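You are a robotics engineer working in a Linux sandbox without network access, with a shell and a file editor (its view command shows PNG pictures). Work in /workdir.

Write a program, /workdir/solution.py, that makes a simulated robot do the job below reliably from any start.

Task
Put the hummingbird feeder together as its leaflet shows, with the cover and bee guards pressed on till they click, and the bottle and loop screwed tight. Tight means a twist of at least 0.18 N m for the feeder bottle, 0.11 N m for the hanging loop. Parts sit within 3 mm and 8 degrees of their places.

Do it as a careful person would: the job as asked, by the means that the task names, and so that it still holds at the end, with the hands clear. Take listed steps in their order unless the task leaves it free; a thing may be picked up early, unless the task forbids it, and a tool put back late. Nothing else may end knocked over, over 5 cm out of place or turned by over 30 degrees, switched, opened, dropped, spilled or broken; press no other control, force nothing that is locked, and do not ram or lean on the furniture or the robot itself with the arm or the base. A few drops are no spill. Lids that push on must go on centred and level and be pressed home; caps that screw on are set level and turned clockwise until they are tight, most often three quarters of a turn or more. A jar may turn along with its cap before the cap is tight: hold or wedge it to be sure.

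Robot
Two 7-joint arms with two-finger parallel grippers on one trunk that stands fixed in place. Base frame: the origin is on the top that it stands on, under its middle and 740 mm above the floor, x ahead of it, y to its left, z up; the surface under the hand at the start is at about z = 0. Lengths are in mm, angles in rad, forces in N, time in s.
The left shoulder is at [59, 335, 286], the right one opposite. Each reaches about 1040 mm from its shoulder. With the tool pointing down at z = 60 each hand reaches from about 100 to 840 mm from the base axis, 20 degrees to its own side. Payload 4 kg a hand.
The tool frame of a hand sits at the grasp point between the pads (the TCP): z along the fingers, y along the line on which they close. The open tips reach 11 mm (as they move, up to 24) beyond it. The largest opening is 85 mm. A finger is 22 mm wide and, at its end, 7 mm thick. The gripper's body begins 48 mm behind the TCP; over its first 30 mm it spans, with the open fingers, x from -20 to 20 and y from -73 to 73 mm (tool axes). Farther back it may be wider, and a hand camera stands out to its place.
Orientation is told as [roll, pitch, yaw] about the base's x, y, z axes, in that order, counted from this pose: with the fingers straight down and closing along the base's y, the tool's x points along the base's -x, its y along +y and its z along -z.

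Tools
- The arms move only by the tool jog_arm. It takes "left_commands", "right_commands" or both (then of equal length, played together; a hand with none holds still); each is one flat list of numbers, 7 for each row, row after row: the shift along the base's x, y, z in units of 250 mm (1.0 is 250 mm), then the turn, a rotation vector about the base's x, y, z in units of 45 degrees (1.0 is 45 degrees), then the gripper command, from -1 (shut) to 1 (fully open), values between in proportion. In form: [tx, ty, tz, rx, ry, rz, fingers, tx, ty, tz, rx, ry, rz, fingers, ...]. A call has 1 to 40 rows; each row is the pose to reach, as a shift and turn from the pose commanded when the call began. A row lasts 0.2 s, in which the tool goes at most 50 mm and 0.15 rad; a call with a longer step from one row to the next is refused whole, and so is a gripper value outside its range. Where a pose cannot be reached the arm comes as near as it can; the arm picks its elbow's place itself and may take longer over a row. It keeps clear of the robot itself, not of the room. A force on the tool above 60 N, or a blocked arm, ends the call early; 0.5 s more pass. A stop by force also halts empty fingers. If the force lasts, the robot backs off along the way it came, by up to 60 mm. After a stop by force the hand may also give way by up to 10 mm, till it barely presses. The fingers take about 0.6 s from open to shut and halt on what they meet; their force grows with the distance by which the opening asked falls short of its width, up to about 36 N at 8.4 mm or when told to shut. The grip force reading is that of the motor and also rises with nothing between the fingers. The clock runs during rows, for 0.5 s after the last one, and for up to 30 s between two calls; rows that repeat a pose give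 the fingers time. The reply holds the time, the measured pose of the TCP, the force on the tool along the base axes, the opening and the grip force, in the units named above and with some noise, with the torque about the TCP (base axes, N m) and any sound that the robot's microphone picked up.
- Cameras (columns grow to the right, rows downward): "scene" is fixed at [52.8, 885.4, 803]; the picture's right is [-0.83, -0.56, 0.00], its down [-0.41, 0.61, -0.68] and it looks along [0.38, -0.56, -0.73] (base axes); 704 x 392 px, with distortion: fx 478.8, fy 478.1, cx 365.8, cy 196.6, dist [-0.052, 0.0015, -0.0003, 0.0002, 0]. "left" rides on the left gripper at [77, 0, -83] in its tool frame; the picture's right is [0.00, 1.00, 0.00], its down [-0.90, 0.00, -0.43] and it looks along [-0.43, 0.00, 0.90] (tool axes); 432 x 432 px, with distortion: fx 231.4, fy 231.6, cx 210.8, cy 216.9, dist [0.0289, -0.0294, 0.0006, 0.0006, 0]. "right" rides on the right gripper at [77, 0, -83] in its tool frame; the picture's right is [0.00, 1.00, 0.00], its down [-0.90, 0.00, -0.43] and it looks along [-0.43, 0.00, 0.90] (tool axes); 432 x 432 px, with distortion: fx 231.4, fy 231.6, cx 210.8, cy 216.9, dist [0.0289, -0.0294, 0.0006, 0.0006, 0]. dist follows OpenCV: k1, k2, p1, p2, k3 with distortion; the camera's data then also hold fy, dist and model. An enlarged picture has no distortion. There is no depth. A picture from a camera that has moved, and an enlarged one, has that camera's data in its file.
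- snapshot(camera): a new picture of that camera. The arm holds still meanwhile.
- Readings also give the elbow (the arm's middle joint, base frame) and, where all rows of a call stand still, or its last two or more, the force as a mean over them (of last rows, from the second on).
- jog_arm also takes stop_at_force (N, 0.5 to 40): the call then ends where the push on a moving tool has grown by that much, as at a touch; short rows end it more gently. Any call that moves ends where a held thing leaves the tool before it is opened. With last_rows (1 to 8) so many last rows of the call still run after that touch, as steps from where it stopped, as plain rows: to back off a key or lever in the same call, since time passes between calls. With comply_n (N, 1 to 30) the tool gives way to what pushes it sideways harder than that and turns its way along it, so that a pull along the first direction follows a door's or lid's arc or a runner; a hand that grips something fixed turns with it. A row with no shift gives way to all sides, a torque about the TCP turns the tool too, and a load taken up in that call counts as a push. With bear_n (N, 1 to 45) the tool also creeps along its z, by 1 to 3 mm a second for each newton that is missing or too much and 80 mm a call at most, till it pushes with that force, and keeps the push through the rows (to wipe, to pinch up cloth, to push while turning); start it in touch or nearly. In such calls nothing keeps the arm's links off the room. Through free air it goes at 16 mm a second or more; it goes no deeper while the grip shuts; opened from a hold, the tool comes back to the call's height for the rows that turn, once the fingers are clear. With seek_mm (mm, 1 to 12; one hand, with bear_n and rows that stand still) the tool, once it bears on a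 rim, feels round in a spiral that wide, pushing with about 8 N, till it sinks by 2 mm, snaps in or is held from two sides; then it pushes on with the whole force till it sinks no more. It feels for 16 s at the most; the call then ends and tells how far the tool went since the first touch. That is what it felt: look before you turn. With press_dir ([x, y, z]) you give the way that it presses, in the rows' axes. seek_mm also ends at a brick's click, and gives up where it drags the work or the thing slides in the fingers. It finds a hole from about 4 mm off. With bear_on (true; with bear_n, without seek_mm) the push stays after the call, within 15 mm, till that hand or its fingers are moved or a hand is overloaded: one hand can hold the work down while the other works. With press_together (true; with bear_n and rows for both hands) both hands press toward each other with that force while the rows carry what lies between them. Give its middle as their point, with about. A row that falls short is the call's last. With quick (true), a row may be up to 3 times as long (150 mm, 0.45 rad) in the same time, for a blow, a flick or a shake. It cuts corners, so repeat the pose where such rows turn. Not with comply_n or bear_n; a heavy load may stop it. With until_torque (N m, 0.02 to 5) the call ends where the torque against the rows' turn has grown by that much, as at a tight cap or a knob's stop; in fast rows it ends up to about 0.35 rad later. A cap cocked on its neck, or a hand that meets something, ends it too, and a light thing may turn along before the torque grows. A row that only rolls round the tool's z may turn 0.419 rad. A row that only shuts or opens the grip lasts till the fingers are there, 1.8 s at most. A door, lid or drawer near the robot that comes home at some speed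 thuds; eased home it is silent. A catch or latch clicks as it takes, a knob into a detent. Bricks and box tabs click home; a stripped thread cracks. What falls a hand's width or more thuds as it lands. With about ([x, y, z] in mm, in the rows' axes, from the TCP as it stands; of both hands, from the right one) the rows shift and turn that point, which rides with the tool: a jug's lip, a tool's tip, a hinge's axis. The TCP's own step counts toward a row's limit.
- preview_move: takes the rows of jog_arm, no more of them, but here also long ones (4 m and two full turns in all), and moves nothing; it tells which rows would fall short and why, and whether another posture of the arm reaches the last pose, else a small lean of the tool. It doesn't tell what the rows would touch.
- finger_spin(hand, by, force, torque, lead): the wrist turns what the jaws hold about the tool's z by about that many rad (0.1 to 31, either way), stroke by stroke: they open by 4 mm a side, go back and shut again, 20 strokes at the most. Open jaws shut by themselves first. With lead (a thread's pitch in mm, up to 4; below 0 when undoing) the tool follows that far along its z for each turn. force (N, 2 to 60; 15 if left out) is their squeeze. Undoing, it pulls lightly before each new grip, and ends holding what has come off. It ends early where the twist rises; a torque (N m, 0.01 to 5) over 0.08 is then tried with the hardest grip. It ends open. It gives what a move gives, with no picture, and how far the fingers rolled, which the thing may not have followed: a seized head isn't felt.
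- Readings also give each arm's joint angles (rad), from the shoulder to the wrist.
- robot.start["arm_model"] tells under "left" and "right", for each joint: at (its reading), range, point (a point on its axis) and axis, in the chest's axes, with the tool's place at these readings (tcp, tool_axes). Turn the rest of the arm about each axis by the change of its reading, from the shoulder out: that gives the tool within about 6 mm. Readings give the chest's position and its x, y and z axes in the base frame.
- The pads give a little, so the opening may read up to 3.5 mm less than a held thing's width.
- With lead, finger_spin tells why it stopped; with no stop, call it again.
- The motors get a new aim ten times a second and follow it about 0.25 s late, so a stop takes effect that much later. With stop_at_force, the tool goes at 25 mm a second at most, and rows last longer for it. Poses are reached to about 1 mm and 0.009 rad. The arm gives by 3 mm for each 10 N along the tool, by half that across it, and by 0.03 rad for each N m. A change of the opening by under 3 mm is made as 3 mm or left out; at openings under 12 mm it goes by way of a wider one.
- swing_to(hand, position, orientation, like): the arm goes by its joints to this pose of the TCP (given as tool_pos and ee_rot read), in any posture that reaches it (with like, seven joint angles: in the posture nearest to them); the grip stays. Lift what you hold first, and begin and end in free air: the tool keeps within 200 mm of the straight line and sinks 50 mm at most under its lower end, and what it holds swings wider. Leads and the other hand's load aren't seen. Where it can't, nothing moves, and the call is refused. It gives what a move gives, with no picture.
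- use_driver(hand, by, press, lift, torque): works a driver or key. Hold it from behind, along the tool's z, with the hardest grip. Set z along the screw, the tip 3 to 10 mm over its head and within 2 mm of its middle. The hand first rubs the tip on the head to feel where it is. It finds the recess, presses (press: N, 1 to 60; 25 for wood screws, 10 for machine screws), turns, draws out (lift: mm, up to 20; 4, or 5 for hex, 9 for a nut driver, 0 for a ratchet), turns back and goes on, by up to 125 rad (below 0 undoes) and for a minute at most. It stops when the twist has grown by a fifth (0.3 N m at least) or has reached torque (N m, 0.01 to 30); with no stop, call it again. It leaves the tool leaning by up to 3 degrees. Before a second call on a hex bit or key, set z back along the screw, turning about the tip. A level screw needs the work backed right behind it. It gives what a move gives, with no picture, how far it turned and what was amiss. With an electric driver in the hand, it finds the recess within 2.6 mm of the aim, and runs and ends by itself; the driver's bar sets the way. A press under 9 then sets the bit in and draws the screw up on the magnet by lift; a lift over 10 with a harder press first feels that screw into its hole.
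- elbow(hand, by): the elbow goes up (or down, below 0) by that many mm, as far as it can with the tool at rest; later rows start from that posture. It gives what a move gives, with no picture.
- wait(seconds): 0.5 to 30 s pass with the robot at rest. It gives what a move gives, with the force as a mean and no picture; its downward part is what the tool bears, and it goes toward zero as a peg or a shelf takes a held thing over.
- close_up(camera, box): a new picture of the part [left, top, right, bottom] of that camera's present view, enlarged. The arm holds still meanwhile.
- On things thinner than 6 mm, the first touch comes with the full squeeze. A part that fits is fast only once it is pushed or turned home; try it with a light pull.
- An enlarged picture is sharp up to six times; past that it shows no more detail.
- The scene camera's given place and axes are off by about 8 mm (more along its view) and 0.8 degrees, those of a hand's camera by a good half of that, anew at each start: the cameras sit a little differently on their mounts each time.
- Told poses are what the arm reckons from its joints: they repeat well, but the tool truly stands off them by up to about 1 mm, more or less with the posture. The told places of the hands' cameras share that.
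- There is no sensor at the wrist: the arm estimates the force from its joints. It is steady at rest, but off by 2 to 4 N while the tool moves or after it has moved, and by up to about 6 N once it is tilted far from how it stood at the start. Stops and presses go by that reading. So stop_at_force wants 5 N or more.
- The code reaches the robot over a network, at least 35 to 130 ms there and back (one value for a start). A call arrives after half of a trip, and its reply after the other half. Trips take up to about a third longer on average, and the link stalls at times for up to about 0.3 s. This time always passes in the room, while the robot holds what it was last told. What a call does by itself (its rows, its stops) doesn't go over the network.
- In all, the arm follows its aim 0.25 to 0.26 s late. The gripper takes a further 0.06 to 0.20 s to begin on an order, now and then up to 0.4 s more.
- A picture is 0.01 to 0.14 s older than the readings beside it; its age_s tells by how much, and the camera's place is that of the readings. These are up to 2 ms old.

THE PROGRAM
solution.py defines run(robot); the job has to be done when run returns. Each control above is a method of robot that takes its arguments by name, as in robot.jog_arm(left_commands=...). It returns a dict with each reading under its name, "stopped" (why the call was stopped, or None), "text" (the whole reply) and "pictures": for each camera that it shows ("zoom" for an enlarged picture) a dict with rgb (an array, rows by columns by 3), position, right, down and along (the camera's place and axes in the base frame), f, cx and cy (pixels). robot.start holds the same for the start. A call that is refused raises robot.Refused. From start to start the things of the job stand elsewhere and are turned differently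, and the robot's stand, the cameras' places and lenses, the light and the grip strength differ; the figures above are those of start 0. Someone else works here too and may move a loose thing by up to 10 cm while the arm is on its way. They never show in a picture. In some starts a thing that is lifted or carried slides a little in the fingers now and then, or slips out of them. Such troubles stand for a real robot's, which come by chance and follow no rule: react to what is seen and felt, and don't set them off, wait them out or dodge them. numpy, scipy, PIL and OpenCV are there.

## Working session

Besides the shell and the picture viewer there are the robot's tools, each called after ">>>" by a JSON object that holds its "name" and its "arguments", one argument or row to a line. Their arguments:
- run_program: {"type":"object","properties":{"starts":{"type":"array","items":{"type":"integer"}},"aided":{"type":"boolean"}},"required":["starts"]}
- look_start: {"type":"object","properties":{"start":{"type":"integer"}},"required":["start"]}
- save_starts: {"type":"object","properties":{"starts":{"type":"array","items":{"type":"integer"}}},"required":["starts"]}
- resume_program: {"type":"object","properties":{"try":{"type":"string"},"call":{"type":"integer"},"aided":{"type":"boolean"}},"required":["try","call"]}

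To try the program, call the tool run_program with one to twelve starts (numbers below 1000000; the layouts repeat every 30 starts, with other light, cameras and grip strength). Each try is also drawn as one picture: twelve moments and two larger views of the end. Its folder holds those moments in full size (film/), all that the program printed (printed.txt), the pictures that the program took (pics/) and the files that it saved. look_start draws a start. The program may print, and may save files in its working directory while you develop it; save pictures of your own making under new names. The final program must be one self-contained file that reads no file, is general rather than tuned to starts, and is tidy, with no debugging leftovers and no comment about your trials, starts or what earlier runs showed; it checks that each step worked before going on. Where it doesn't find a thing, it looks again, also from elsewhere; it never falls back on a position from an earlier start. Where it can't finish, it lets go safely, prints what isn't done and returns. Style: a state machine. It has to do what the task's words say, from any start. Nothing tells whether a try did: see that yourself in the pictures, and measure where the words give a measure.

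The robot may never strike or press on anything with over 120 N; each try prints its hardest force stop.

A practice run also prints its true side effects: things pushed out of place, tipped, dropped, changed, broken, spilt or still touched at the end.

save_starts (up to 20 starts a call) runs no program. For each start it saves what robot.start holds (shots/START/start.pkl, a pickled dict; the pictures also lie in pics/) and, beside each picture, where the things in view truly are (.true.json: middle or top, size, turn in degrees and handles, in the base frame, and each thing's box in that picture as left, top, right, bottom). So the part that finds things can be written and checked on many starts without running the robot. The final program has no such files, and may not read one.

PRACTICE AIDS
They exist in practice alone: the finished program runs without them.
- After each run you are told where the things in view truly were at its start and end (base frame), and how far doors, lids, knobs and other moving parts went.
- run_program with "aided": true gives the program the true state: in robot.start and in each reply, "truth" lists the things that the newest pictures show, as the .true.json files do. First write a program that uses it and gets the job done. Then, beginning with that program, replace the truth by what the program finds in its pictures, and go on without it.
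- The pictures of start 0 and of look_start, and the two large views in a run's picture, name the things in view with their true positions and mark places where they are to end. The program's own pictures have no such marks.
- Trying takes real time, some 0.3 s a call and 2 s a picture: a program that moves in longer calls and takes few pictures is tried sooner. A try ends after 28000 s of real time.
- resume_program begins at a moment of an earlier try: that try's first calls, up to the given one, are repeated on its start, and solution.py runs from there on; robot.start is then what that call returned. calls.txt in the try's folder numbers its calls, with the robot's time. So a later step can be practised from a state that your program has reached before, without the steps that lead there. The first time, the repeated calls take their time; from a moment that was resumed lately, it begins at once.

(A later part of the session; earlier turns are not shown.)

View /workdir/runs/055_start111/film/08_511s.png

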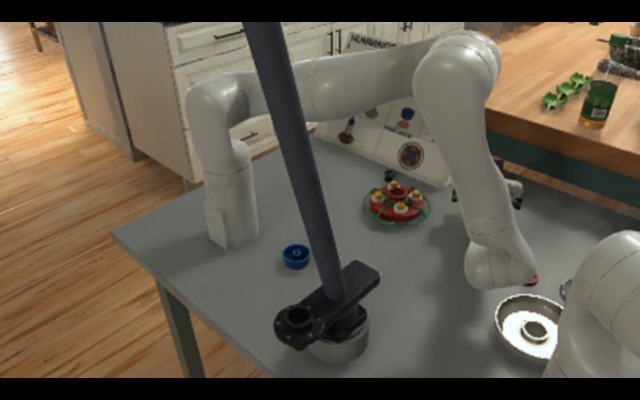

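```bash
cd /workdir; cat src/j_job.py
```

```text
# --------------------------------------------------------------------------- the job

PARKING = tool_pose([250, -650, 430], -1.6)
MEETING = tool_pose([400, 0, 340], PI / 2, PI / 2)    # where the working hand holds a part out to the helper
NECK_GAP, NECK_TOP = 29.0, 50.0    # at this opening the fingertips stand on the rim of the cover's neck
BRACE_OPENING = 26.0
MOST_TROUBLES, MOST_BUMPS, MOST_MISSES, MOST_ROUNDS = 30, 2, 7, 90


class State(Enum):
    START = auto()
    SURVEY = auto()
    CALIBRATE = auto()
    CHOOSE = auto()
    CLEAR_WAY = auto()
    FETCH = auto()
    TURN_OVER = auto()
    LAY_BASIN = auto()
    MOUNT = auto()
    PRESS = auto()
    SCREW = auto()
    TIGHTEN = auto()
    CONFIRM = auto()
    RECOVER = auto()
    FINISH = auto()
    DONE = auto()


def hops(step):
    """Level shifts to try: none at first, then rings round that."""
    rings = [circle(k * step, 0, 6 * k) @ turn_z(0.5 * k) for k in (1, 2)]
    return np.vstack([np.zeros(3), *rings])


def brace_pose(guard, bearing):
    """The tool pose that takes a mounted bee guard from outside, over the rim of its flower."""
    pose = tool_pose([0, 0, 0], bearing, math.radians(60))
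    return pose.moved(guard + UP * 5.5 - 2.5 * heading(bearing) - pose.R @ [-10, 0, tip_reach(GUARD.width)])


class Job:
    """The state machine. Each state is a method that returns the next state."""

    def __init__(self, robot):
        self.link, self.bench = Link(robot), Bench()
        self.feeder = self.bench.feeder
        self.hand, self.helper = Hand(self.link, "left", self.bench), Hand(self.link, "right", self.bench)
        self.eye = Eye(self.hand)
        self.part = None           # the loose part that is being worked on
        self.owed = None           # the state that the part last put on still has to go through
        self.errand = None         # the helper's option while it takes hold; it backs off the same way
        self.pictures, self.surveys, self.calibrated = [], 0, False
        self.clicks = self.rounds = self.misses = 0
        self.troubles, self.lost = [], False

    def run(self):
        state = State.START
        while state is not State.DONE:
            try:
                state = getattr(self, state.name.lower())()
            except (Trouble, self.link.robot.Refused, ValueError) as trouble:    # ValueError: no solution to a fit
                print(f"{state.name.lower()}: {trouble}")
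                self.troubles.append(trouble)
                if state is State.FINISH:
                    break
                bumps = sum(isinstance(each, Bumped) for each in self.troubles)
                state = State.RECOVER if len(self.troubles) < MOST_TROUBLES and bumps < MOST_BUMPS else State.FINISH
        print("not done: " + ", ".join(self.undone()) if self.undone() else "the feeder is put together")

    def undone(self):
        missing = [kind.name for kind in KINDS if self.feeder.count(kind) < kind.count]
        return missing + ([f"{self.owed.name.lower()} the {self.feeder.places[-1][0].name}"] if self.owed else [])

    # ---- states

    def start(self):
        """The helper goes out of the way, and as it goes maps the tall things on its side."""
        views = [View(picture, ORIGIN) for picture in self.helper.tour(HELPER_STATIONS)]
        self.bench.far_side = [points[(points[:, 1] < -100) & (points[:, 2] > 65)] for points in depth_clouds(views)]
        self.park_helper()
        return State.SURVEY

    def survey(self):
        self.pictures = self.eye.sweep(0.08 * wrap(self.surveys, 3))
        self.surveys += 1
        self.eye.study(self.pictures)
        self.lost = False
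        if not self.feeder.places:
            self.bench.site = None
        return State.CHOOSE if self.calibrated else State.CALIBRATE

    def calibrate(self):
        def awkward(guard):
            room = distances([guard.frame.p], self.bench.columns()[self.bench.columns()[:, 3] > 45])[0]
            return abs(self.hand.polar(guard.frame)[0] - 400) + 2 * max(0, 130 - room)

        for guard in sorted(self.bench.loose(GUARD), key=awkward):
            if self.eye.calibrate(guard):
                self.calibrated, self.bench.parts = True, []
                self.eye.study(self.pictures)
                return State.CHOOSE
        raise Lost("the camera could not be checked on a bee guard")

    def choose(self):
        """Picks what to do next, in the leaflet's order."""
        bench, self.rounds = self.bench, self.rounds + 1
        kind = next((kind for kind in KINDS if self.feeder.count(kind) < kind.count), None)
        if self.owed:
            return self.owed
        if kind is None or self.rounds > MOST_ROUNDS or self.misses > MOST_MISSES:
            return State.FINISH
        if not bench.loose(kind):
            self.misses += 1
            if self.misses % 3 != 2 or not bench.loose(BOTTLE) or bench.site is None:
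                raise Lost(f"no {kind.name} is in sight")
            self.part = bench.loose(BOTTLE)[0]    # it may lie over a small part
            return State.CLEAR_WAY
        if bench.site is None:
            bench.choose_site(self.hand.shoulder, self.helper.shoulder)

        def handiest(parts):
            return min(parts, key=lambda part: (part.troubles, norm(part.frame.p - bench.site)))

        self.part = handiest(bench.loose(kind))
        if bench.in_the_way(self.part):
            self.part = handiest(bench.in_the_way(self.part))
            return State.CLEAR_WAY
        return State.FETCH

    def clear_way(self):
        self.take(self.part)
        self.put_aside(self.hand, stand=self.part.stands)
        return State.CHOOSE

    def fetch(self):
        """Takes the part. One that is not held as it has to go on is stood on the table and taken anew."""
        part, hand = self.part, self.hand
        self.take(part)
        if part.kind is BASIN:
            return State.LAY_BASIN
        if part.kind in FLAT_KINDS and part.upside_down:
            return State.TURN_OVER
        square = abs(hand.pose.lean) < 0.05 and (part.kind is not GUARD or abs(hand.hold.p[0]) < 2)
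        if part.stands and (square or part.kind in (COVER, PERCH)):
            return State.MOUNT
        self.put_aside(hand, stand=part.stands or can_rest(ORIGIN, hand.hold))
        return State.CHOOSE

    def turn_over(self):
        """Passes a part that lay upside down to the helper, which takes it by its top and stands it on the table."""
        hand, helper, kind = self.hand, self.helper, self.part.kind
        hand.travel(MEETING)
        passed = Part(kind, hand.load)
        _, across, up = passed.frame.R[:, 2]
        point = passed.frame.apply(UP * (kind.wall[0] + tip_reach(kind.width)))
        facing = tool_pose(point, -PI / 2, math.atan2(-across, up))
        self.errand = helper.reach([Option(0, facing.back(110), facing, kind.opening)])
        crossed = facing @ upright([0, 0, 0], math.copysign(PI / 2, -helper.read("joint angles")[TOOL_ROLL]))
        helper.go(crossed.back(110))
        helper.grip(passed, crossed, kind.gaps)
        hand.held, helper.held = None, self.part
        self.part.frame = upright(point * [1, 1, 0])
        hand.fingers(kind.opening)
        hand.go(hand.aim.back(110))
        helper.go(facing)
        self.errand = None
        hand.travel(hand.from_polar(FAR_STATIONS[0]))
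        self.put_aside(helper, stand=True)
        self.park_helper()
        return State.CHOOSE

    def lay_basin(self):
        self.hand.put_down([(0, upright(self.bench.site, yaw)) for yaw in YAWS])
        self.bench.parts.remove(self.part)
        self.feeder.frame = self.part.frame
        self.feeder.places.append((BASIN, ORIGIN))
        self.owed = State.CONFIRM
        return self.owed

    def mount(self):
        """Looks at the feeder past the held part, then feels the part into its place."""
        hand, feeder, kind = self.hand, self.feeder, self.part.kind
        for _ in range(3):
            option = hand.reach(self.mountings(), self.bench.columns(self.part, feeder=False))
            before = feeder.frame
            self.eye.locate_rod() if kind in (MOAT, LOOP) else self.eye.locate_feeder()
            if alike(before, feeder.frame, 10, 0.15):
                break
        place, turn = option.detail
        self.clicks = self.link.clicks
        self.insert(feeder.frame @ place @ upright([0, 0, 0], turn))
        if kind is COVER:
            feeder.frame = upright(hand.load.p * [1, 1, 0], hand.load.yaw)
        self.bench.parts.remove(self.part)
        feeder.places.append((kind, place))
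        self.owed = State.SCREW if FITTINGS[kind].pitch else State.PRESS if kind in (COVER, GUARD) else State.CONFIRM
        if kind not in (GUARD, BOTTLE, LOOP):
            hand.let_go(hand.width + 7, 50)
        return self.owed

    def press(self):
        """Presses the cover or a guard till it clicks: in the grip if it is still held, else with the fingertips."""
        hand, (kind, place) = self.hand, self.feeder.places[-1]
        gap, top = (NECK_GAP, NECK_TOP) if kind is COVER else (0, GUARD.seat + GUARD.height)
        if not hand.held:
            option = self.hover(place, top + tip_reach(gap), gap)
            self.eye.locate_feeder()
            pose = tool_pose([*(self.feeder.frame @ place).p[:2], option.pose.p[2]], option.pose.yaw)
            hand.go(pose.back(14))
            hand.feel(pose.back(-2))
        for push in (22, 34, 45, 45):
            if self.link.clicks == self.clicks:
                hand.bear(push)
        hand.let_go(kind.opening if hand.held else gap, 50)
        if self.link.clicks == self.clicks:
            raise Trouble(f"the {kind.name} has not clicked")
        print(f"the {kind.name} has clicked")
        self.owed = State.CONFIRM
        return self.owed

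    def screw(self):
        """Runs the thread down, the feeder standing free, till the part sinks no more."""
        hand, kind = self.hand, self.feeder.places[-1][0]
        per_rad = FITTINGS[kind].pitch / TAU
        self.hold_top()
        self.feeder.turn_known = False
        for strokes in range(1, 12):
            if hand.stroke < 1:
                self.wind_back()
            hand.bear(8)
            height = hand.load.p[2]
            rest = (height - kind.seat + 0.25 * strokes) / per_rad
            angle = min(hand.stroke, max(0.3, rest))
            hand.roll(-angle, bear_n=8)
            stuck = height - hand.load.p[2] < 0.3 * angle * per_rad
            if angle > rest - 0.3 or stuck and height < kind.seat + 3:
                break
        if hand.load.p[2] > kind.seat + 3:
            raise Trouble(f"the {kind.name} does not go down its thread")
        self.owed = State.TIGHTEN
        return self.owed

    def tighten(self):
        """Turns the part in small steps; the helper holds the feeder at a guard and feels the twist."""
        hand, kind = self.hand, self.feeder.places[-1][0]
        self.hold_top()
        clockwise = heading(self.hold_feeder() - PI / 2)

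        def turn(angle, **options):
            hand.roll(angle, **options)
            return clockwise @ self.helper.read("mean force") * PORT_CIRCLE / 1000

        twists, wanted = [turn(0, bear_n=15)], FITTINGS[kind].torque
        while twists[-1] - min(twists[-16:]) < wanted and twists[-1] - min(twists) < wanted + 0.12:
            if hand.stroke < 0.15:
                raise Trouble(f"the {kind.name} is not tight yet")
            twists.append(turn(-0.065 if twists[-1] > min(twists[-16:]) + 0.04 else -0.11, bear_n=15))
        twist = twists[-1] - min(twists[-16:])
        hand.ease()
        for _ in range(5):
            if turn(0.07) < twists[-1] - 0.7 * twist:
                break
        print(f"the {kind.name} is tight at {twist:.2f} N m")
        self.owed, self.feeder.turn_known = State.CONFIRM, False
        hand.let_go(kind.opening, 70)
        self.park_helper()
        return self.owed

    def confirm(self):
        """Looks whether the part last put on sits at its place."""
        feeder, (kind, place) = self.feeder, self.feeder.places[-1]
        self.hover(place, kind.seat + kind.height + 25, max(self.hand.gap, 40))
        photo = self.eye.locate_feeder()
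        self.owed = None
        if kind in (PERCH, FLOWER, MOAT) and not self.eye.sees_in_place(photo, kind, place):
            feeder.places.pop()
            raise Lost(f"the {kind.name} is not at its place")
        self.bench.site = feeder.frame.p
        print(f"the {kind.name} is in place")
        return State.CHOOSE

    def recover(self):
        """Makes safe; looks anew if a part is lost, or if even the sure things on the map bar the way."""
        trouble = self.troubles[-1]
        self.lost |= isinstance(trouble, Lost) or isinstance(trouble, Blocked) and not self.bench.forget_specks()
        if self.part:
            self.part.troubles += 1
            barred = self.lost and isinstance(trouble, Blocked) and self.part.troubles > 2
            if (barred or isinstance(trouble, Bumped)) and not self.part.sure:
                self.bench.mistakes.append(self.part)
        self.make_safe()
        return State.SURVEY if self.lost else State.CHOOSE

    def finish(self):
        self.make_safe()
        self.hand.rise(max(0.0, 320 - self.hand.pose.p[2]))
        return State.DONE

    # ---- what the states are made of

    def make_safe(self):
        """Lays down a loose part that is still held, and lets go of the feeder."""
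        self.lay_down(self.helper)
        self.park_helper()
        self.lay_down(self.hand)
        if self.hand.held or self.hand.asked == 0:
            self.hand.let_go(self.hand.gap + 14, 70)

    def lay_down(self, hand):
        """Sets a loose part that this hand holds aside, or else where it lay, or else right below."""
        if hand.held in self.bench.parts:
            with suppress(Blocked):
                self.put_aside(hand, stand=hand.held.stands)
        if hand.held in self.bench.parts:
            with suppress(Blocked):
                hand.put_down([(0, hand.held.frame)])
        if hand.held in self.bench.parts:
            hand.feel(hand.aim.moved(-UP * max(2.0, hand.load.p[2] - hand.held.frame.p[2])))
            hand.let_go(hand.gap + 14, 70)
            self.lost = True

    def take(self, part):
        """Looks at the part from near by till the plan stands, then grips it."""
        hand, chosen = self.hand, None
        for _ in range(5):
            from_above = part.kind is not BOTTLE and not part.stands    # its grasps give too flat a view
            options = grasps(part) if chosen else lookouts(part) + ([] if from_above else grasps(part))
            for option in options if chosen and not from_above else []:
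                option.cost += 2 * (not alike(option.pose, chosen.pose, 30, 0.2))
            option = hand.reach(options, self.bench.columns_round(part))
            if chosen and (from_above or alike(option.pose, chosen.pose, 12, 0.2)):
                return hand.grip(part, option.pose, option.detail)
            chosen = option
            self.eye.locate(part)
        raise Trouble(f"no steady plan to take the {part.kind.name}")

    def put_aside(self, hand, stand):
        """Sets the part in this hand on a free spot: upright, or so that it can be stood up from there."""
        part, kind = hand.held, hand.held.kind
        radius = max(kind.radius, 0 if stand else kind.height / 2)
        spots = self.bench.free_spots(self.hand.shoulder, part, radius)
        if stand or kind in FLAT_KINDS and part.upside_down:
            rest = ORIGIN if stand else head_down(kind, ORIGIN.p)
            return hand.put_down([(cost, upright(point, yaw) @ rest) for cost, point in spots for yaw in YAWS[::2]])
        columns, frames, rests = self.bench.columns(part), [], [(0, part.frame)]
        if part.upturned and can_rest(on_its_side(part, hand.hold), hand.hold, GUARD.width):
            rests = [(0, on_its_side(part, hand.hold)), (2 * DETOUR, part.frame)]
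        for (extra, rest), (cost, point), turn in itertools.product(rests, spots[::5], YAWS[::2]):
            laid = Part(kind, turned(rest, turn, kind.height / 2).moved(point - part.middle * [1, 1, 0]))
            settled = Part(kind, lying(kind, point, laid.bearing, kind.rests[-1]))
            direct = [Option(cost, pose.back(60), pose, opening)
                      for cost, pose, opening, _ in lying_grasps(settled) if cost < DETOUR]
            frames.append((extra + cost + min(DETOUR, hand.least_cost(direct, columns)), laid.frame))
        return hand.put_down(frames)

    def mountings(self):
        """Options to put the held part on, each with its place on the feeder and its turn there."""
        hand, feeder, kind = self.hand, self.feeder, self.part.kind
        fitting, tool, options = FITTINGS[kind], hand.hold.inverse(), []
        above = max(part.columns()[:, 3].max() for part in feeder.parts()) + (45 if kind is COVER else 16) - kind.seat
        for place in feeder.open_places(kind):
            if kind is PERCH:
                turns = np.arange(4) * PI / 2
            elif kind.count > 1:
                turns = math.atan2(place.p[1], place.p[0]) - tool.yaw + np.array([0, PI])
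            else:
                turns = YAWS
            for turn in turns:
                pose = feeder.frame @ place @ upright([0, 0, 0], turn) @ tool
                near = pose.moved(UP * above + fitting.aside * heading(pose.yaw))
                cost = abs(hand.polar(pose)[3] - FIRST_TWIST + 0.2) if fitting.pitch else 0
                options.append(Option(cost, near, pose, kind.opening, (place, turn)))
        return options

    def insert(self, seat):
        """Lowers the held part toward its seat; where it lands on a rim, tries again a little to each side."""
        hand, kind = self.hand, self.part.kind
        fitting = FITTINGS[kind]

        def pose(height, shift):
            return seat.moved(UP * (height - kind.seat) + shift) @ hand.hold.inverse()

        way = [pose(hand.load.p[2], 0)] * 2
        for shift in hops(fitting.hop):
            way = line(hand.aim, way[0]) + line(way[0], pose(fitting.rim + 4, shift))
            hand.follow(way + way[-1:])
            hand.feel(pose(fitting.goal, shift), 6, 1.5)
            hand.check_hold()
            if hand.load.p[2] < fitting.caught:
                return
            way = [Frame(np.r_[hand.aim.p[:2], hand.pose.p[2] + 3], hand.aim.R)]
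        hand.rise(25)
        raise Trouble(f"the {kind.name} does not go into its place")

    def hover(self, place, height, gap):
        """Goes with the fingers straight down over a place on the feeder, from where the TCP can sink to the height."""
        point = np.r_[(self.feeder.frame @ place).p[:2], height]
        poses = [tool_pose(point, yaw) for yaw in [self.hand.aim.yaw, *YAWS]]
        options = [Option(0.5 * abs(wrap(pose.yaw - poses[0].yaw)), pose.back(35), pose, gap) for pose in poses]
        return self.hand.reach(options, self.bench.columns(feeder=False))

    def hold_top(self):
        """Takes the bottle or loop on the feeder again, if the hand has let go of it."""
        if not self.hand.held:
            self.take(self.feeder.parts()[-1])

    def wind_back(self):
        """Takes the part anew with the wrist turned back; the loop's ring allows only half turns."""
        angle, period = FIRST_TWIST - self.hand.polar_now()[3], self.hand.held.kind.period
        angle = angle // period * period if period else angle
        if angle > 0.3:
            self.hand.regrip(angle)

    def hold_feeder(self):
        """The helper takes a bee guard, which is first turned its way; tells the guard's bearing."""
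        hand, helper, feeder = self.hand, self.helper, self.feeder
        columns, spins = self.bench.columns(feeder=False), np.arange(12) * PI / 24
        for attempt in range(6):
            if hand.stroke < 2.8:
                self.wind_back()
            feeder.frame, feeder.turn_known = upright(hand.load.p * [1, 1, 0], feeder.frame.yaw), False
            self.eye.locate_feeder()
            other_arm = [[*feeder.frame.p[:2], 100, 700]]
            costs = {spin: helper.least_cost(self.braces(spin), columns) + (0.7 + attempt) * (spin > 0) + 0.2 * spin
                     for spin in spins}
            spin = next((spin for spin in sorted(spins, key=costs.get)
                         if helper.plan(self.braces(spin), columns, other_arm)), None)
            if spin is None:
                break
            if spin == 0:
                self.errand = helper.reach(self.braces(0), columns, other_arm)
                helper.close_at(self.errand.pose, GUARD.gaps, GUARD.name)
                return self.errand.detail
            hand.roll(-spin, bear_n=8)
        raise Blocked("the right hand cannot get at the feeder")

    def braces(self, spin):
        """The helper's options to take a guard once the feeder has turned clockwise by spin."""
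        frame, options = self.feeder.frame, []
        for bearing in frame.yaw - spin + np.arange(4) * PI / 2:
            pose = brace_pose(frame.p + PORT_CIRCLE * heading(bearing) + UP * GUARD.seat, bearing)
            crowding = max(0.0, -math.cos(bearing - self.hand.polar(frame)[1]))
            options.append(Option(3 * crowding, pose.back(110), pose, BRACE_OPENING, bearing))
        return options

    def park_helper(self):
        helper, errand, self.errand = self.helper, self.errand, None
        if errand:
            helper.fingers(errand.opening)
            helper.go(errand.near)
        if not alike(helper.pose, PARKING, 50, 0.3):
            with suppress(Blocked):
                helper.travel(PARKING)


def run(robot):
    Job(robot).run()
```

```bash
cd /workdir; cat src/e_overview.py; cat dev/raw.py; cat dev/sheet.py; head -c 1500 runs/055_start111/calls.txt; wc runs/055_start111/calls.txt
```

```text
# --------------------------------------------------------------------------- finding things from above

CELL = 2.0
DIM = 1 / 255    # the least step of brightness


def stencils(kind):
    """The ways in which a kind shows from above: whether it lies, the level, the colour and weighted zones."""
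    def ring(low, high, x0=0.0):
        return lambda x, y: (np.hypot(x - x0, y) >= low) & (np.hypot(x - x0, y) <= high)

    def box(low, high, half):
        return lambda x, y: (x >= low) & (x <= high) & (np.abs(y) <= half)

    return {
        BASIN: [(False, 22, "red", [(1, ring(40, 52)), (-1, ring(63, 69))])],
        COVER: [(False, 11, "red", [(1, ring(44, 56)), (-1, ring(66, 72))])],
        PERCH: [(False, 4, "green", [(1.5, ring(70, 74)), (-0.75, ring(58, 64)), (-0.75, ring(80, 86))])],
        FLOWER: [(False, 8, "white", [(1, ring(6.5, 12)), (-0.2, ring(0, 2.5)), (-1, ring(19, 25))])],
        GUARD: [(False, 8, "yellow", [(1, ring(0, 5.5)), (-2, ring(14, 20))])],
        MOAT: [(False, 16, "blue", [(1, ring(0, 23)), (-1, ring(36, 42))]),
               (True, 25, "blue", [(0.8, box(-9, 9, 21)), (-0.4, box(-28, -20, 14)), (-0.4, box(20, 28, 14)),
                                   (-1, ring(36, 42))])],
        BOTTLE: [(True, 28, "red", [(0.5, box(-69, -56, 21)), (0.5, box(41, 44, 17)), (-1, box(-36, 22, 22)),
                                    (-0.2, box(56, 66, 20))]),
                 (False, 110, "red", [(1.2, ring(10, 20)), (-1.5, ring(28, 34))])],
        LOOP: [(True, 10, "black", [(0.6, box(-20, -6, 8)), (0.6, ring(9, 13, 7.5)), (-1, ring(27, 32))]),
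               (False, 12, "black", [(0.7, ring(0, 8)), (-1.5, ring(20, 26))])],
    }[kind]


def depth_in(mask):
    """How far each cell lies inside a mask."""
    return ndimage.distance_transform_edt(mask) * CELL


class Overview:
    """Wide pictures laid onto the table top, where stencils find the parts."""

    def __init__(self, views, gains, low, high, room):
        self.low, self.size = np.array(low, float), np.ceil(np.subtract(high, low) / CELL).astype(int)
        self.views = []
        for view in views:
            maps = colour_maps(view, gains, view.f / view.camera.p[2])
            maps = {"value": view.rgb.max(2), **{name: np.uint8(255 * shares + 0.5) for name, shares in maps.items()}}
            hidden = view.behind_hand(3)
            for x, y, radius, top in room:
                ends = np.array([[x, y, 0], [x, y, top]])
                if (ends[1] - view.camera.p) @ view.camera.R[:, 2] > 20:
                    a, b = np.clip(view.project(ends), -3000, 3000).astype(int)
                    thickness = max(1, round(2 * radius * view.f / norm(ends[1] - view.camera.p)))
                    cv2.line(hidden.view(np.uint8), a, b, 1, thickness)
            self.views.append((view, maps, ~hidden))

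    def layer(self, colour, z):
        """The mean of a colour map over the views, and which cells any of them shows."""
        total = weight = 0
        to_mm = np.array([[CELL, 0, self.low[0]], [0, CELL, self.low[1]], [0, 0, 1]])
        x, y = np.meshgrid(*(self.low[k] + CELL * np.arange(self.size[k], dtype=np.float32) for k in (0, 1)))
        for view, maps, shown in self.views:
            value, seen = (cv2.warpPerspective(np.float32(image), view.level_map(z) @ to_mm, self.size,
                                               flags=cv2.INTER_LINEAR | cv2.WARP_INVERSE_MAP)
                           for image in (maps[colour] * np.float32(DIM), shown))
            slant = np.hypot(x - view.camera.p[0], y - view.camera.p[1]) / (view.camera.p[2] - z)
            seen = seen * (slant < 1.25) / (0.3 + slant ** 2) ** 2
            total, weight = total + value * seen, weight + seen
        return (total / (weight + 1e-6)).astype(np.float32), (weight > 0.05).astype(np.float32)

    def mean_round(self, layer, point, low, high):
        values, seen = layer
        spots = np.vstack([circle(r, 0, 16)[:, :2] for r in np.linspace(low, high, 3)]) + point[:2]
        cells = (spots - self.low) / CELL
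        shown = np.nan_to_num(sample(seen, cells))
        return np.nansum(sample(values, cells) * shown) / (shown.sum() + 1e-6)

    def table_margins(self, parts):
        """For each cell, how far the bare table reaches round it once the parts are away."""
        (grey, seen), (value, _) = self.layer("grey", 0), self.layer("value", 0)
        bare = (grey > 0.6) & (seen > 0)
        bare = (bare & (np.abs(np.log((value + DIM) / np.median(value[bare]))) < 0.55)).astype(np.uint8)
        closed = (depth_in(depth_in(np.pad(1 - bare, 70, constant_values=1)) < 130) > 128)[70:-70, 70:-70]
        for x, y, radius, top in np.vstack([part.columns() for part in parts]):
            cell = np.round((np.array([x, y]) - self.low) / CELL).astype(int)
            cv2.circle(bare, cell, round((radius + 8 + 0.5 * top) / CELL), 1, -1)
        return depth_in(cv2.morphologyEx(bare * closed, cv2.MORPH_CLOSE, np.ones((3, 3), np.uint8)))

    def match(self, layer, zones, bearing):
        """For each cell, how well the zones of a stencil, turned to the bearing, match a layer there."""
        (values, seen), score = layer, 0
        x, y = np.meshgrid(*[np.arange(-44, 45) * CELL] * 2)
        c, s = math.cos(bearing), math.sin(bearing)
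        for weight, zone in zones:
            kernel = zone(c * x + s * y, c * y - s * x).astype(np.float32)
            edge = min(np.nonzero(kernel + kernel.T + kernel[::-1] + kernel.T[::-1])[0])
            kernel = kernel[edge:89 - edge, edge:89 - edge] / kernel.sum()
            total, share = (cv2.filter2D(image, -1, kernel, borderType=cv2.BORDER_CONSTANT)
                            for image in (values * seen, seen))
            score = score + weight * total / np.maximum(share, 0.6)
        return score

    def likeness_to_loop(self, layer, point):
        """How closely the brightness round a point follows the outline of a lying loop."""
        patch = np.log(cv2.getRectSubPix(layer[0], (37, 37), (point - self.low) / CELL) + DIM)
        x, y = np.meshgrid(*[np.arange(-14, 15) * CELL] * 2)
        best = 0.0
        for c, s, _ in circle(1, 0, 30):
            along, across = c * x + s * y, c * y - s * x
            radius = np.hypot(along - 7, across)
            nut = (np.abs(along + 12.5) < 8.5) & (np.abs(across) < 10)
            dark = np.maximum(nut, (radius < 14) * np.where(radius < 8, 0.6, 1))
            template = cv2.GaussianBlur(-dark.astype(np.float32), (0, 0), 1)
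            best = max(best, cv2.matchTemplate(patch, template, cv2.TM_CCOEFF_NORMED).max())
        return best

    def find(self, kind, raised=0.0, least=0.45):
        """Likely parts of a kind, the best first."""
        found, grey, value = [], self.layer("grey", 0), self.layer("value", 10 if kind is LOOP else raised + 24)
        for lies, z, colour, zones in stencils(kind):
            layer, bearings = self.layer(colour, raised + z), np.arange(30 if lies else 1) * TAU / 30
            scores = [self.match(layer, zones, bearing).astype(np.float16) for bearing in bearings]
            best = functools.reduce(np.maximum, scores).astype(np.float32)
            for _ in range(12):
                row, col = np.unravel_index(best.argmax(), best.shape)
                middle, score = self.low + CELL * np.array([col, row]), float(best[row, col])
                cv2.circle(best, (int(col), int(row)), round((kind.radius + 8) / CELL), 0, -1)
                reach = max(kind.radius, kind.height / 2)
                score *= ramp(self.mean_round(grey, middle, reach + 10, reach + 22), 0.2, 0.6)
                if kind in (BASIN, COVER):
                    dark = self.mean_round(value, middle, 0, 9) / (self.mean_round(value, middle, 22, 40) + DIM)
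                    score *= ramp(dark, 0.9, 0.7) if kind is COVER else ramp(dark, 0.7, 0.9)
                if kind is LOOP and lies:    # the dark insides of other things are as black
                    score *= 2 * ramp(self.likeness_to_loop(value, middle), 0.76, 0.9)
                bearing = bearings[np.argmax([each[row, col] for each in scores])]
                frame = lying(kind, middle, bearing) if lies else upright([*middle, 0])
                found.append((score, Part(kind, frame)))
        return [part for score, part in sorted(found, key=lambda hit: -hit[0]) if score > least]


def stereo_points(view, others):
    """Points on edges that the view and its neighbours agree about, by a sweep of levels."""
    def grey(v):
        return cv2.GaussianBlur(v.rgb.astype(np.float32) @ np.float32([0.2, 0.4, 0.4]), (0, 0), 0.7)

    def mean(image):
        return cv2.blur(image, (7, 7))

    own, size = grey(view), view.rgb.shape[1::-1]
    own_mean = mean(own)
    spread = np.sqrt(np.maximum(mean(own * own) - own_mean ** 2, 0))
    hand = view.behind_hand(6)
    images = [grey(other) for other in others]
    for image in images:
        image[hand] = 0
    levels = view.camera.p[2] - 1 / np.linspace(1 / 1300, 1 / 140, 170)
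    rows, cols = np.nonzero((spread > 4) & (np.abs(own - own_mean) > 2.5) & ~hand)
    match, best, peak = [], -1.0, 0
    for k, z in enumerate(levels):
        both = []
        for other, image in zip(others, images):
            seen = cv2.warpPerspective(image, other.level_map(z) @ np.linalg.inv(view.level_map(z)), size,
                                       flags=cv2.INTER_LINEAR | cv2.WARP_INVERSE_MAP)
            seen_mean = mean(seen)
            both.append(2 * (mean(own * seen) - own_mean * seen_mean)
                        / (spread ** 2 + mean(seen * seen) - seen_mean ** 2 + 2))
        scores = np.minimum(*both)[rows, cols]
        best, peak = np.maximum(best, scores), np.where(scores > best, k, peak)
        match.append(scores.astype(np.float16))
    rival = functools.reduce(np.maximum, (scores * (np.abs(peak - k) > 4) for k, scores in enumerate(match)))
    sure = (best > 0.72) & (rival < best - 0.15)
    return view.on_level(np.c_[cols, rows][sure], levels[peak[sure]])


def depth_clouds(views):
    """The points in depth of each view of a row, save the two at its ends."""
    return [stereo_points(view, [before, after]) for before, view, after in zip(views, views[1:], views[2:])]


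def room_columns(clouds, parts, least=1):
    """Upright columns (x, y, radius, top) for what is no part, and somewhere at least that many cells thick."""
    cell, low, shape = 8.0, np.array([-150.0, -650.0, 0.0]), (130, 190, 44)
    own = np.vstack([NO_COLUMNS] + [part.columns() for part in parts])
    votes, hits = np.zeros(shape, np.int8), np.zeros(shape, bool)
    for points in clouds:
        apart = np.hypot(points[:, :1] - own[:, 0], points[:, 1:2] - own[:, 1]) - own[:, 2]
        points = points[~((apart < 13) & (points[:, 2:] < own[:, 3] + 25)).any(1) & (points[:, 2] > 7)]
        index = np.floor((points - low) / cell).astype(int)
        counts = np.zeros(shape, np.float32)
        np.add.at(counts, tuple(index[np.all((index >= 0) & (index < shape), 1)].T), 1)
        hits |= counts > 0
        votes += ndimage.uniform_filter(counts, 3) * 27 > 2.5
    tops = (hits & (votes >= 2)) * (np.arange(shape[2]) + 1) * cell
    tops = ndimage.grey_closing(tops.max(2), size=(5, 5))
    thick = ndimage.grey_opening(tops, least) > 0
    i, j = np.nonzero(ndimage.binary_propagation(thick, mask=thick | (tops > 2 * cell)))
    return np.c_[low[0] + (i + 0.5) * cell, low[1] + (j + 0.5) * cell, np.full(len(i), cell / 2), tops[i, j]]


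import json,os
def load_pics(run):
    out={}
    for f in glob.glob('/workdir/runs/%s/pics/*.png'%run):
        n,cam=os.path.basename(f)[:-4].split('_',1)
        out[(int(n),cam)]=f
    return dict(sorted(out.items()))
def get_pic(f):
    d=json.load(open(f[:-4]+'.json')); d['rgb']=np.ascontiguousarray(cv2.imread(f)[...,::-1]); return d
def calibrate_run(run,guess=None):
    name='/workdir/dev/cache_cal_%s.pkl'%run
    if os.path.exists(name): return pickle.load(open(name,'rb'))
    P=load_pics(run)
    wide=[get_pic(f) for (n,c),f in P.items() if c=='left' and n>0][:18]
    gains=table_colour([View(p,ORIGIN) for p in wide])
    zs=[(n,f) for (n,c),f in P.items() if c=='zoom'][:13]
    photos=[Photo(View(get_pic(f),ORIGIN),gains) for n,f in zs]
    c=np.median([ph.view.on_level(np.array(ph.rgb.shape[1::-1])/2,7.) for ph in photos],0)
    err,miss=mount_error(photos,GUARD.shape,upright([c[0],c[1],0])); print('cal',err.p,miss)
    r=((err.p,err.R),gains); pickle.dump(r,open(name,'wb')); return r
import sys,cv2,numpy as np,glob,os
run,lo,hi=sys.argv[1],int(sys.argv[2]),int(sys.argv[3]); pat=sys.argv[4] if len(sys.argv)>4 else 'zoom'; S=int(sys.argv[5]) if len(sys.argv)>5 else 300
fs=sorted((int(os.path.basename(f).split('_')[0]),f) for f in glob.glob('runs/%s/pics/*_%s.png'%(run,pat)))
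ims=[]
for n,f in fs:
    if lo<=n<=hi:
        im=cv2.resize(cv2.imread(f),(S,S),interpolation=cv2.INTER_CUBIC); cv2.putText(im,str(n),(3,14),0,0.5,(0,255,255),1); ims.append(im)
W=1500//S
ims+=[np.zeros((S,S,3),np.uint8)]*(-len(ims)%W)
cv2.imwrite('dev/a.png',np.vstack([np.hstack(ims[k:k+W]) for k in range(0,len(ims),W)])); print(len(ims))
1 1.2 s jog_arm
2 2.5 s jog_arm
3 2.6 s snapshot
4 4.0 s jog_arm
5 4.1 s snapshot
6 5.5 s jog_arm
7 5.6 s snapshot
8 7.0 s jog_arm
9 7.1 s snapshot
10 8.5 s jog_arm
11 8.6 s snapshot
12 10.1 s jog_arm
13 10.2 s snapshot
14 11.6 s jog_arm
15 11.7 s snapshot
16 13.2 s jog_arm
17 13.3 s snapshot
18 19.2 s preview_move
19 21.7 s jog_arm
20 23.1 s jog_arm
21 24.1 s jog_arm
22 24.2 s snapshot
23 25.6 s jog_arm
24 25.7 s snapshot
25 27.1 s jog_arm
26 27.2 s snapshot
27 28.6 s jog_arm
28 28.7 s snapshot
29 30.1 s jog_arm
30 30.2 s snapshot
31 31.6 s jog_arm
32 31.7 s snapshot
33 33.1 s jog_arm
34 33.2 s snapshot
35 34.6 s jog_arm
36 34.7 s snapshot
37 36.2 s jog_arm
38 36.3 s snapshot
39 37.7 s jog_arm
40 37.8 s snapshot
41 42.4 s jog_arm
42 42.5 s snapshot
43 43.9 s jog_arm
44 44.0 s snapshot
45 45.3 s jog_arm
46 45.4 s snapshot
47 46.8 s jog_arm
48 47.0 s snapshot
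49 48.3 s jog_arm
50 48.4 s snapshot
51 49.8 s jog_arm
52 49.9 s snapshot
53 51.3 s jog_arm
54 51.4 s snapshot
55 53.0 s jog_arm
56 53.0 s snapshot
57 80.5 s preview_move
58 88.5 s jog_arm
59 88.6 s close_up
60 88.8 s preview_move
61 90.7 s jog_arm
62 90.8 s close_up
63 91.0 s preview_move
64 92.5 s jog_arm
65 92.7 s close_up
66 92.8 s preview_move
67 95.4 s jog_arm
68 95.5 s close_up
69 95.7 s preview_move
70 97.2 s jog_arm
71 97.3 s close_up
72 97.5 s preview_move
73 99.2 s jog_arm
74 99.3 s close_up
75 99.5 s preview_move
76 102.1 s jog_arm
77 102.2 s close_up
78 102.3 s preview_move
79 104.1 s jog_arm
80 104.2 s close  619  2476 12770 runs/055_start111/calls.txt
```

```bash
cd /workdir; python - <<'E'
import cv2,numpy as np
fs=['06_299s','07_414s','08_511s','09_633s','10_871s','11_937s']
ims=[cv2.imread('runs/055_start111/film/%s.png'%f) for f in fs]
for im,f in zip(ims,fs): cv2.putText(im,f,(5,16),0,0.6,(0,255,255),2)
cv2.imwrite('dev/a.png',np.vstack([np.hstack(ims[k:k+2]) for k in (0,2,4)]))
E
cat runs/055_start111/printed.txt | head -40
```

```text
the basin is in place
the cover has clicked
the cover is in place
the perch ring is in place
the flower is in place
the flower is in place
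the flower is in place
the flower is in place
the bee guard has clicked
the bee guard is in place
the bee guard has clicked
the bee guard is in place
the bee guard has clicked
the bee guard is in place
the bee guard has clicked
the bee guard is in place
the bottle is tight at 0.43 N m
the bottle is in place
the ant moat is in place
the hanging loop is tight at 0.28 N m
the hanging loop is in place
the feeder is put together
```

View /workdir/dev/a.png

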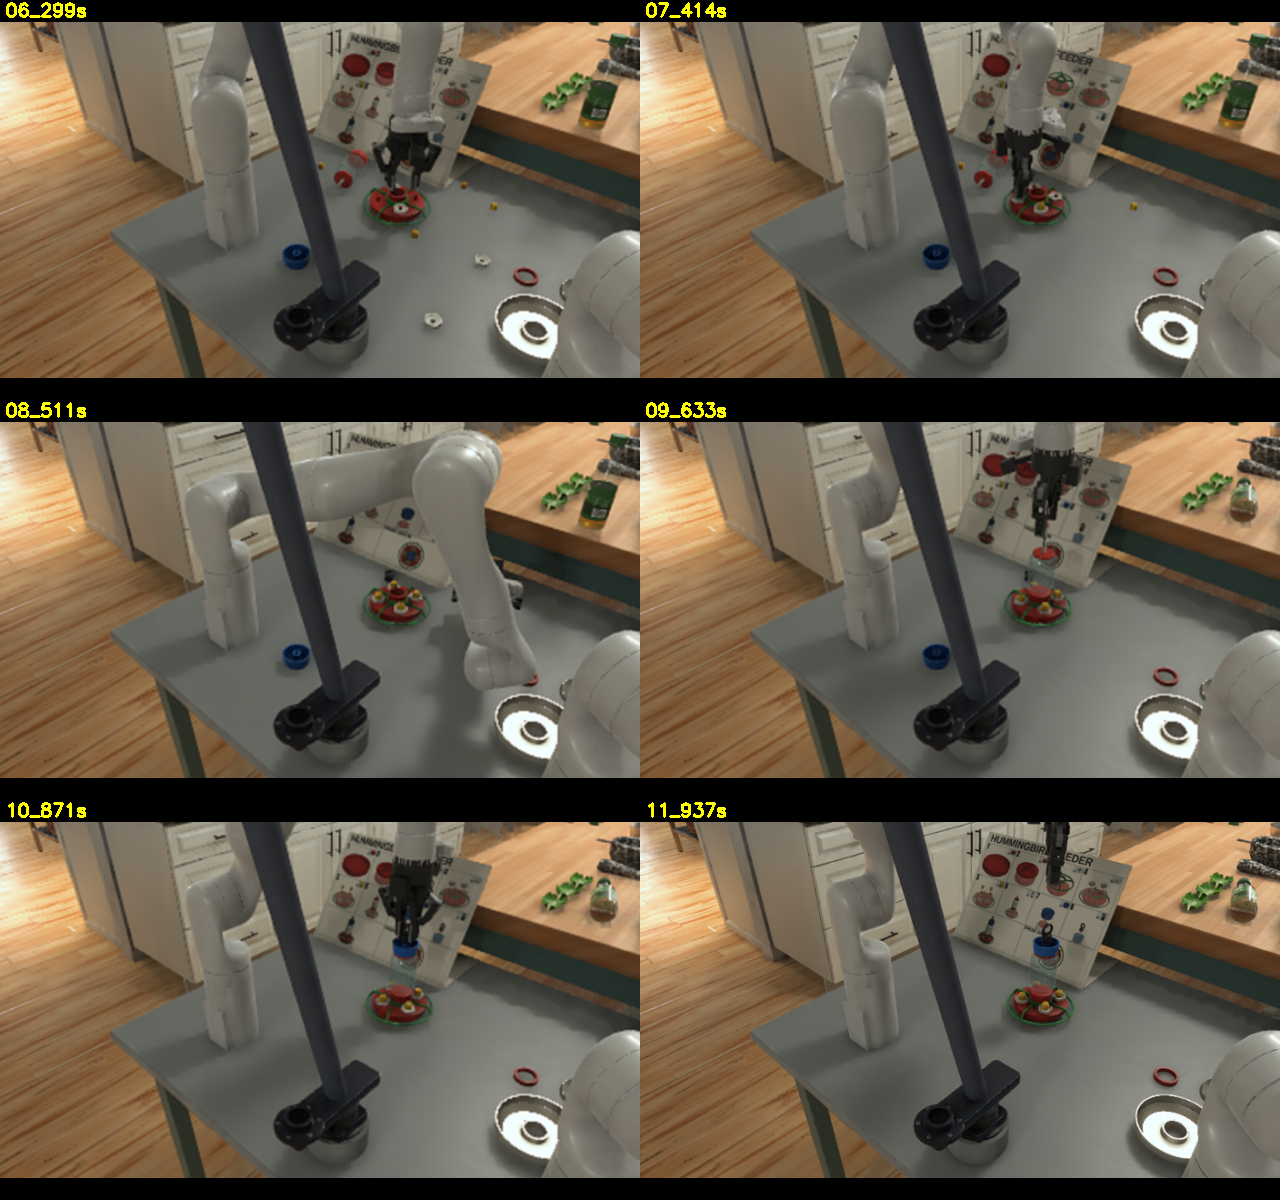

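```bash
cd /workdir; python - <<'E'
import cv2,numpy as np
fs=['07_414s','08_511s','09_633s']
ims=[cv2.resize(cv2.imread('runs/055_start111/film/%s.png'%f)[20:220,440:640],None,fx=2.5,fy=2.5,interpolation=cv2.INTER_CUBIC) for f in fs]
cv2.imwrite('dev/a.png',np.hstack(ims))
E
awk '$2>470 && $2<600' runs/055_start111/calls.txt | tr '\n' ';' | head -c 3000; cat dev/tail.py | head -60
```

```text
356 470.8 s jog_arm;357 471.0 s close_up;358 472.3 s jog_arm;359 474.3 s jog_arm;360 475.9 s jog_arm;361 476.9 s jog_arm;362 478.7 s jog_arm;363 479.8 s jog_arm;364 479.9 s preview_move;365 480.9 s jog_arm;366 481.0 s close_up;367 481.2 s preview_move;368 483.0 s jog_arm;369 483.1 s close_up;370 483.3 s preview_move;371 484.3 s jog_arm;372 485.5 s jog_arm;373 488.9 s jog_arm;374 490.5 s jog_arm;375 491.2 s preview_move;376 499.8 s jog_arm;377 502.7 s jog_arm;378 505.1 s elbow;379 506.1 s jog_arm;380 509.8 s jog_arm;381 510.8 s jog_arm;382 512.6 s jog_arm;383 513.6 s jog_arm;384 513.7 s preview_move;385 517.4 s jog_arm;386 517.6 s close_up;387 517.7 s preview_move;388 518.5 s jog_arm;389 519.5 s jog_arm;390 522.9 s jog_arm;391 524.5 s jog_arm;392 524.6 s preview_move;393 527.6 s jog_arm;394 527.7 s close_up;395 529.1 s jog_arm;396 531.5 s jog_arm;397 533.1 s jog_arm;398 541.0 s jog_arm;399 541.9 s jog_arm;400 543.3 s jog_arm;401 544.4 s jog_arm;402 549.3 s jog_arm;403 550.3 s jog_arm;404 551.7 s jog_arm;405 553.3 s jog_arm;406 561.7 s jog_arm;407 562.7 s jog_arm;408 564.3 s jog_arm;409 565.3 s jog_arm;410 570.6 s jog_arm;411 571.5 s jog_arm;412 573.1 s jog_arm;413 574.7 s jog_arm;414 582.4 s jog_arm;415 583.4 s jog_arm;416 585.0 s jog_arm;417 586.0 s jog_arm;418 590.8 s jog_arm;419 591.7 s jog_arm;420 593.3 s jog_arm;421 593.4 s close_up;422 594.1 s preview_move;423 594.5 s preview_move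;

# ======================= development only
import re, pickle, time, traceback, os
NAMES={'feeder basin':BASIN,'feeder cover':COVER,'perch ring':PERCH,'feeder flower':FLOWER,'bee guard':GUARD,'feeder bottle':BOTTLE,'ant moat':MOAT,'hanging loop':LOOP}
np.set_printoptions(precision=1,suppress=True,linewidth=220)
class DEV: log=[]; truth=[]; n=0; job=None; photos=[]; fits=0; sweeps=[]; t0=time.time(); calls=0
def LOG(*a): DEV.log.append(' '.join(str(x) for x in a))
_print=print
def print(*a): LOG('>>',*a); _print('[%d %.0fs]'%(DEV.calls,DEV.job.link.reply['t']),*a) if 'in place' not in a[0] and 'has clicked' not in a[0] else None
def true_of(kind,p):
    c=[t for t in DEV.truth if NAMES.get(t['name']) is kind]
    t=min(c,key=lambda t:norm(np.subtract(t['centre'],p)),default=None)
    return t and 'T %s d=%s yaw %s tilt %s z %s'%(t['centre'],np.subtract(t['centre'],p),t['yaw'],t['tilt'],t['foot_top_z'])
class Spy:
    def __init__(s,r): s.r=r; s.start=r.start; s.Refused=r.Refused
    def __getattr__(s,name):
        def call(**k):
            DEV.calls+=1
            try: r=getattr(s.r,name)(**k)
            except s.r.Refused as e: LOG('  #%d REFUSED'%DEV.calls,name,e); raise
            if r.get('truth'): DEV.truth=r['truth']
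            if name in('jog_arm','elbow'):
                side='right' if 'right_commands' in k or k.get('hand')=='right' else 'left'
                extra=[re.sub(r'stopped in row (\d+) .\w+ hand.: the force.*',r'STOP\1',l)[:170] for l in r['text'].split('\n') if not l.startswith(('left_','right_','chest','t:')) and 'joints allow' not in l and 'approached as far' not in l or 'approached as far' in l and name!='elbow']
                LOG('  #%d t%.0f'%(DEV.calls,r['t']),side[0],name[:3],len(k.get(side+'_commands',[]))//7,''.join('%s%s'%(a[:2],b) for a,b in k.items() if 'commands' not in a and name!='elbow'),r[side+'_tool_pos'],'F',r[side+'_force'],'g',r[side+'_finger_gap'],'J',np.round(r[side+'_joint angles'],1),*(['Rm',r.get('right_mean force')] if DEV.job.errand else []),*extra)
            elif name=='preview_move' and 'short' in r['text']: LOG('  #%d preview'%DEV.calls,r['text'][:260].replace('\n',' '))
            return r
        return call
def wrapm(cls,name,before=None,after=None):
    f=getattr(cls,name)
    def g(self,*a,**k):
        if before: before(self,*a,**k)
        r=f(self,*a,**k)
        if after: after(self,r,*a,**k)
        return r
    setattr(cls,name,g)
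for st in State:
    if st is not State.DONE: wrapm(Job,st.name.lower(),lambda j,st=st:LOG('==',st.name,j.part and j.part.kind.name,'real %.0f'%(time.time()-DEV.t0)))
def overlay(ph,shape,fr,hidden,size=432,text=''):
    s=size/ph.rgb.shape[0]; im=cv2.resize(ph.view.rgb[...,::-1],None,fx=s,fy=s,interpolation=cv2.INTER_CUBIC).copy()
    o=ph.outline(shape,fr,hidden)
    if len(o):
        px=ph.view.project(fr.apply(o.points)); sc=ph.view.scale(fr.apply(o.points).mean(0)); off,there=ph.edges(o,px,max(2,round(.7*sc))); ok=there&(np.abs(off)<max(1.3,.6*sc))
        for p,k in zip(px,ok): cv2.circle(im,tuple(np.round(((p+.5)*s-.5)*4).astype(int)),3,(0,255,0) if k else (255,0,255),-1,cv2.LINE_AA,2)
    cv2.putText(im,text,(3,14),0,0.45,(0,255,255),1); return im
def spyfit(f):
    def g(photo,shape,guess,hidden,reach,*a,**k):
        t=time.time(); r=f(photo,shape,guess,hidden,reach,*a,**k); DEV.fits+=1
        txt='#%d.%d sup %.2f len %d'%(DEV.calls,DEV.fits,r.support,r.length)
        LOG('   fit',txt,'reach',reach,r.frame.p,'moved',r.frame.p-guess.p,'yaw %.1f'%math.degrees(r.frame.yaw),'%.1fs'%(time.time()-t))
        cv2.imwrite('fit_%04d_%03d.jpg'%(DEV.calls,DEV.fits),overlay(photo,shape,r.frame,hidden,text=txt)); return r
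    return g
find_upright=spyfit(find_upright)
_fp=find_part
def find_part(photo,kind,guess,reach):
    r=_fp(photo,kind,guess,reach)
    if abs(guess.R[2,2])<0.7:
        DEV.fits+=1; p=Part(kind,r.frame); txt='#%d.%d lying sup %.2f len %d'%(DEV.calls,DEV.fits,r.support,r.length)
        if reach<10 or r.support>0.5:
```

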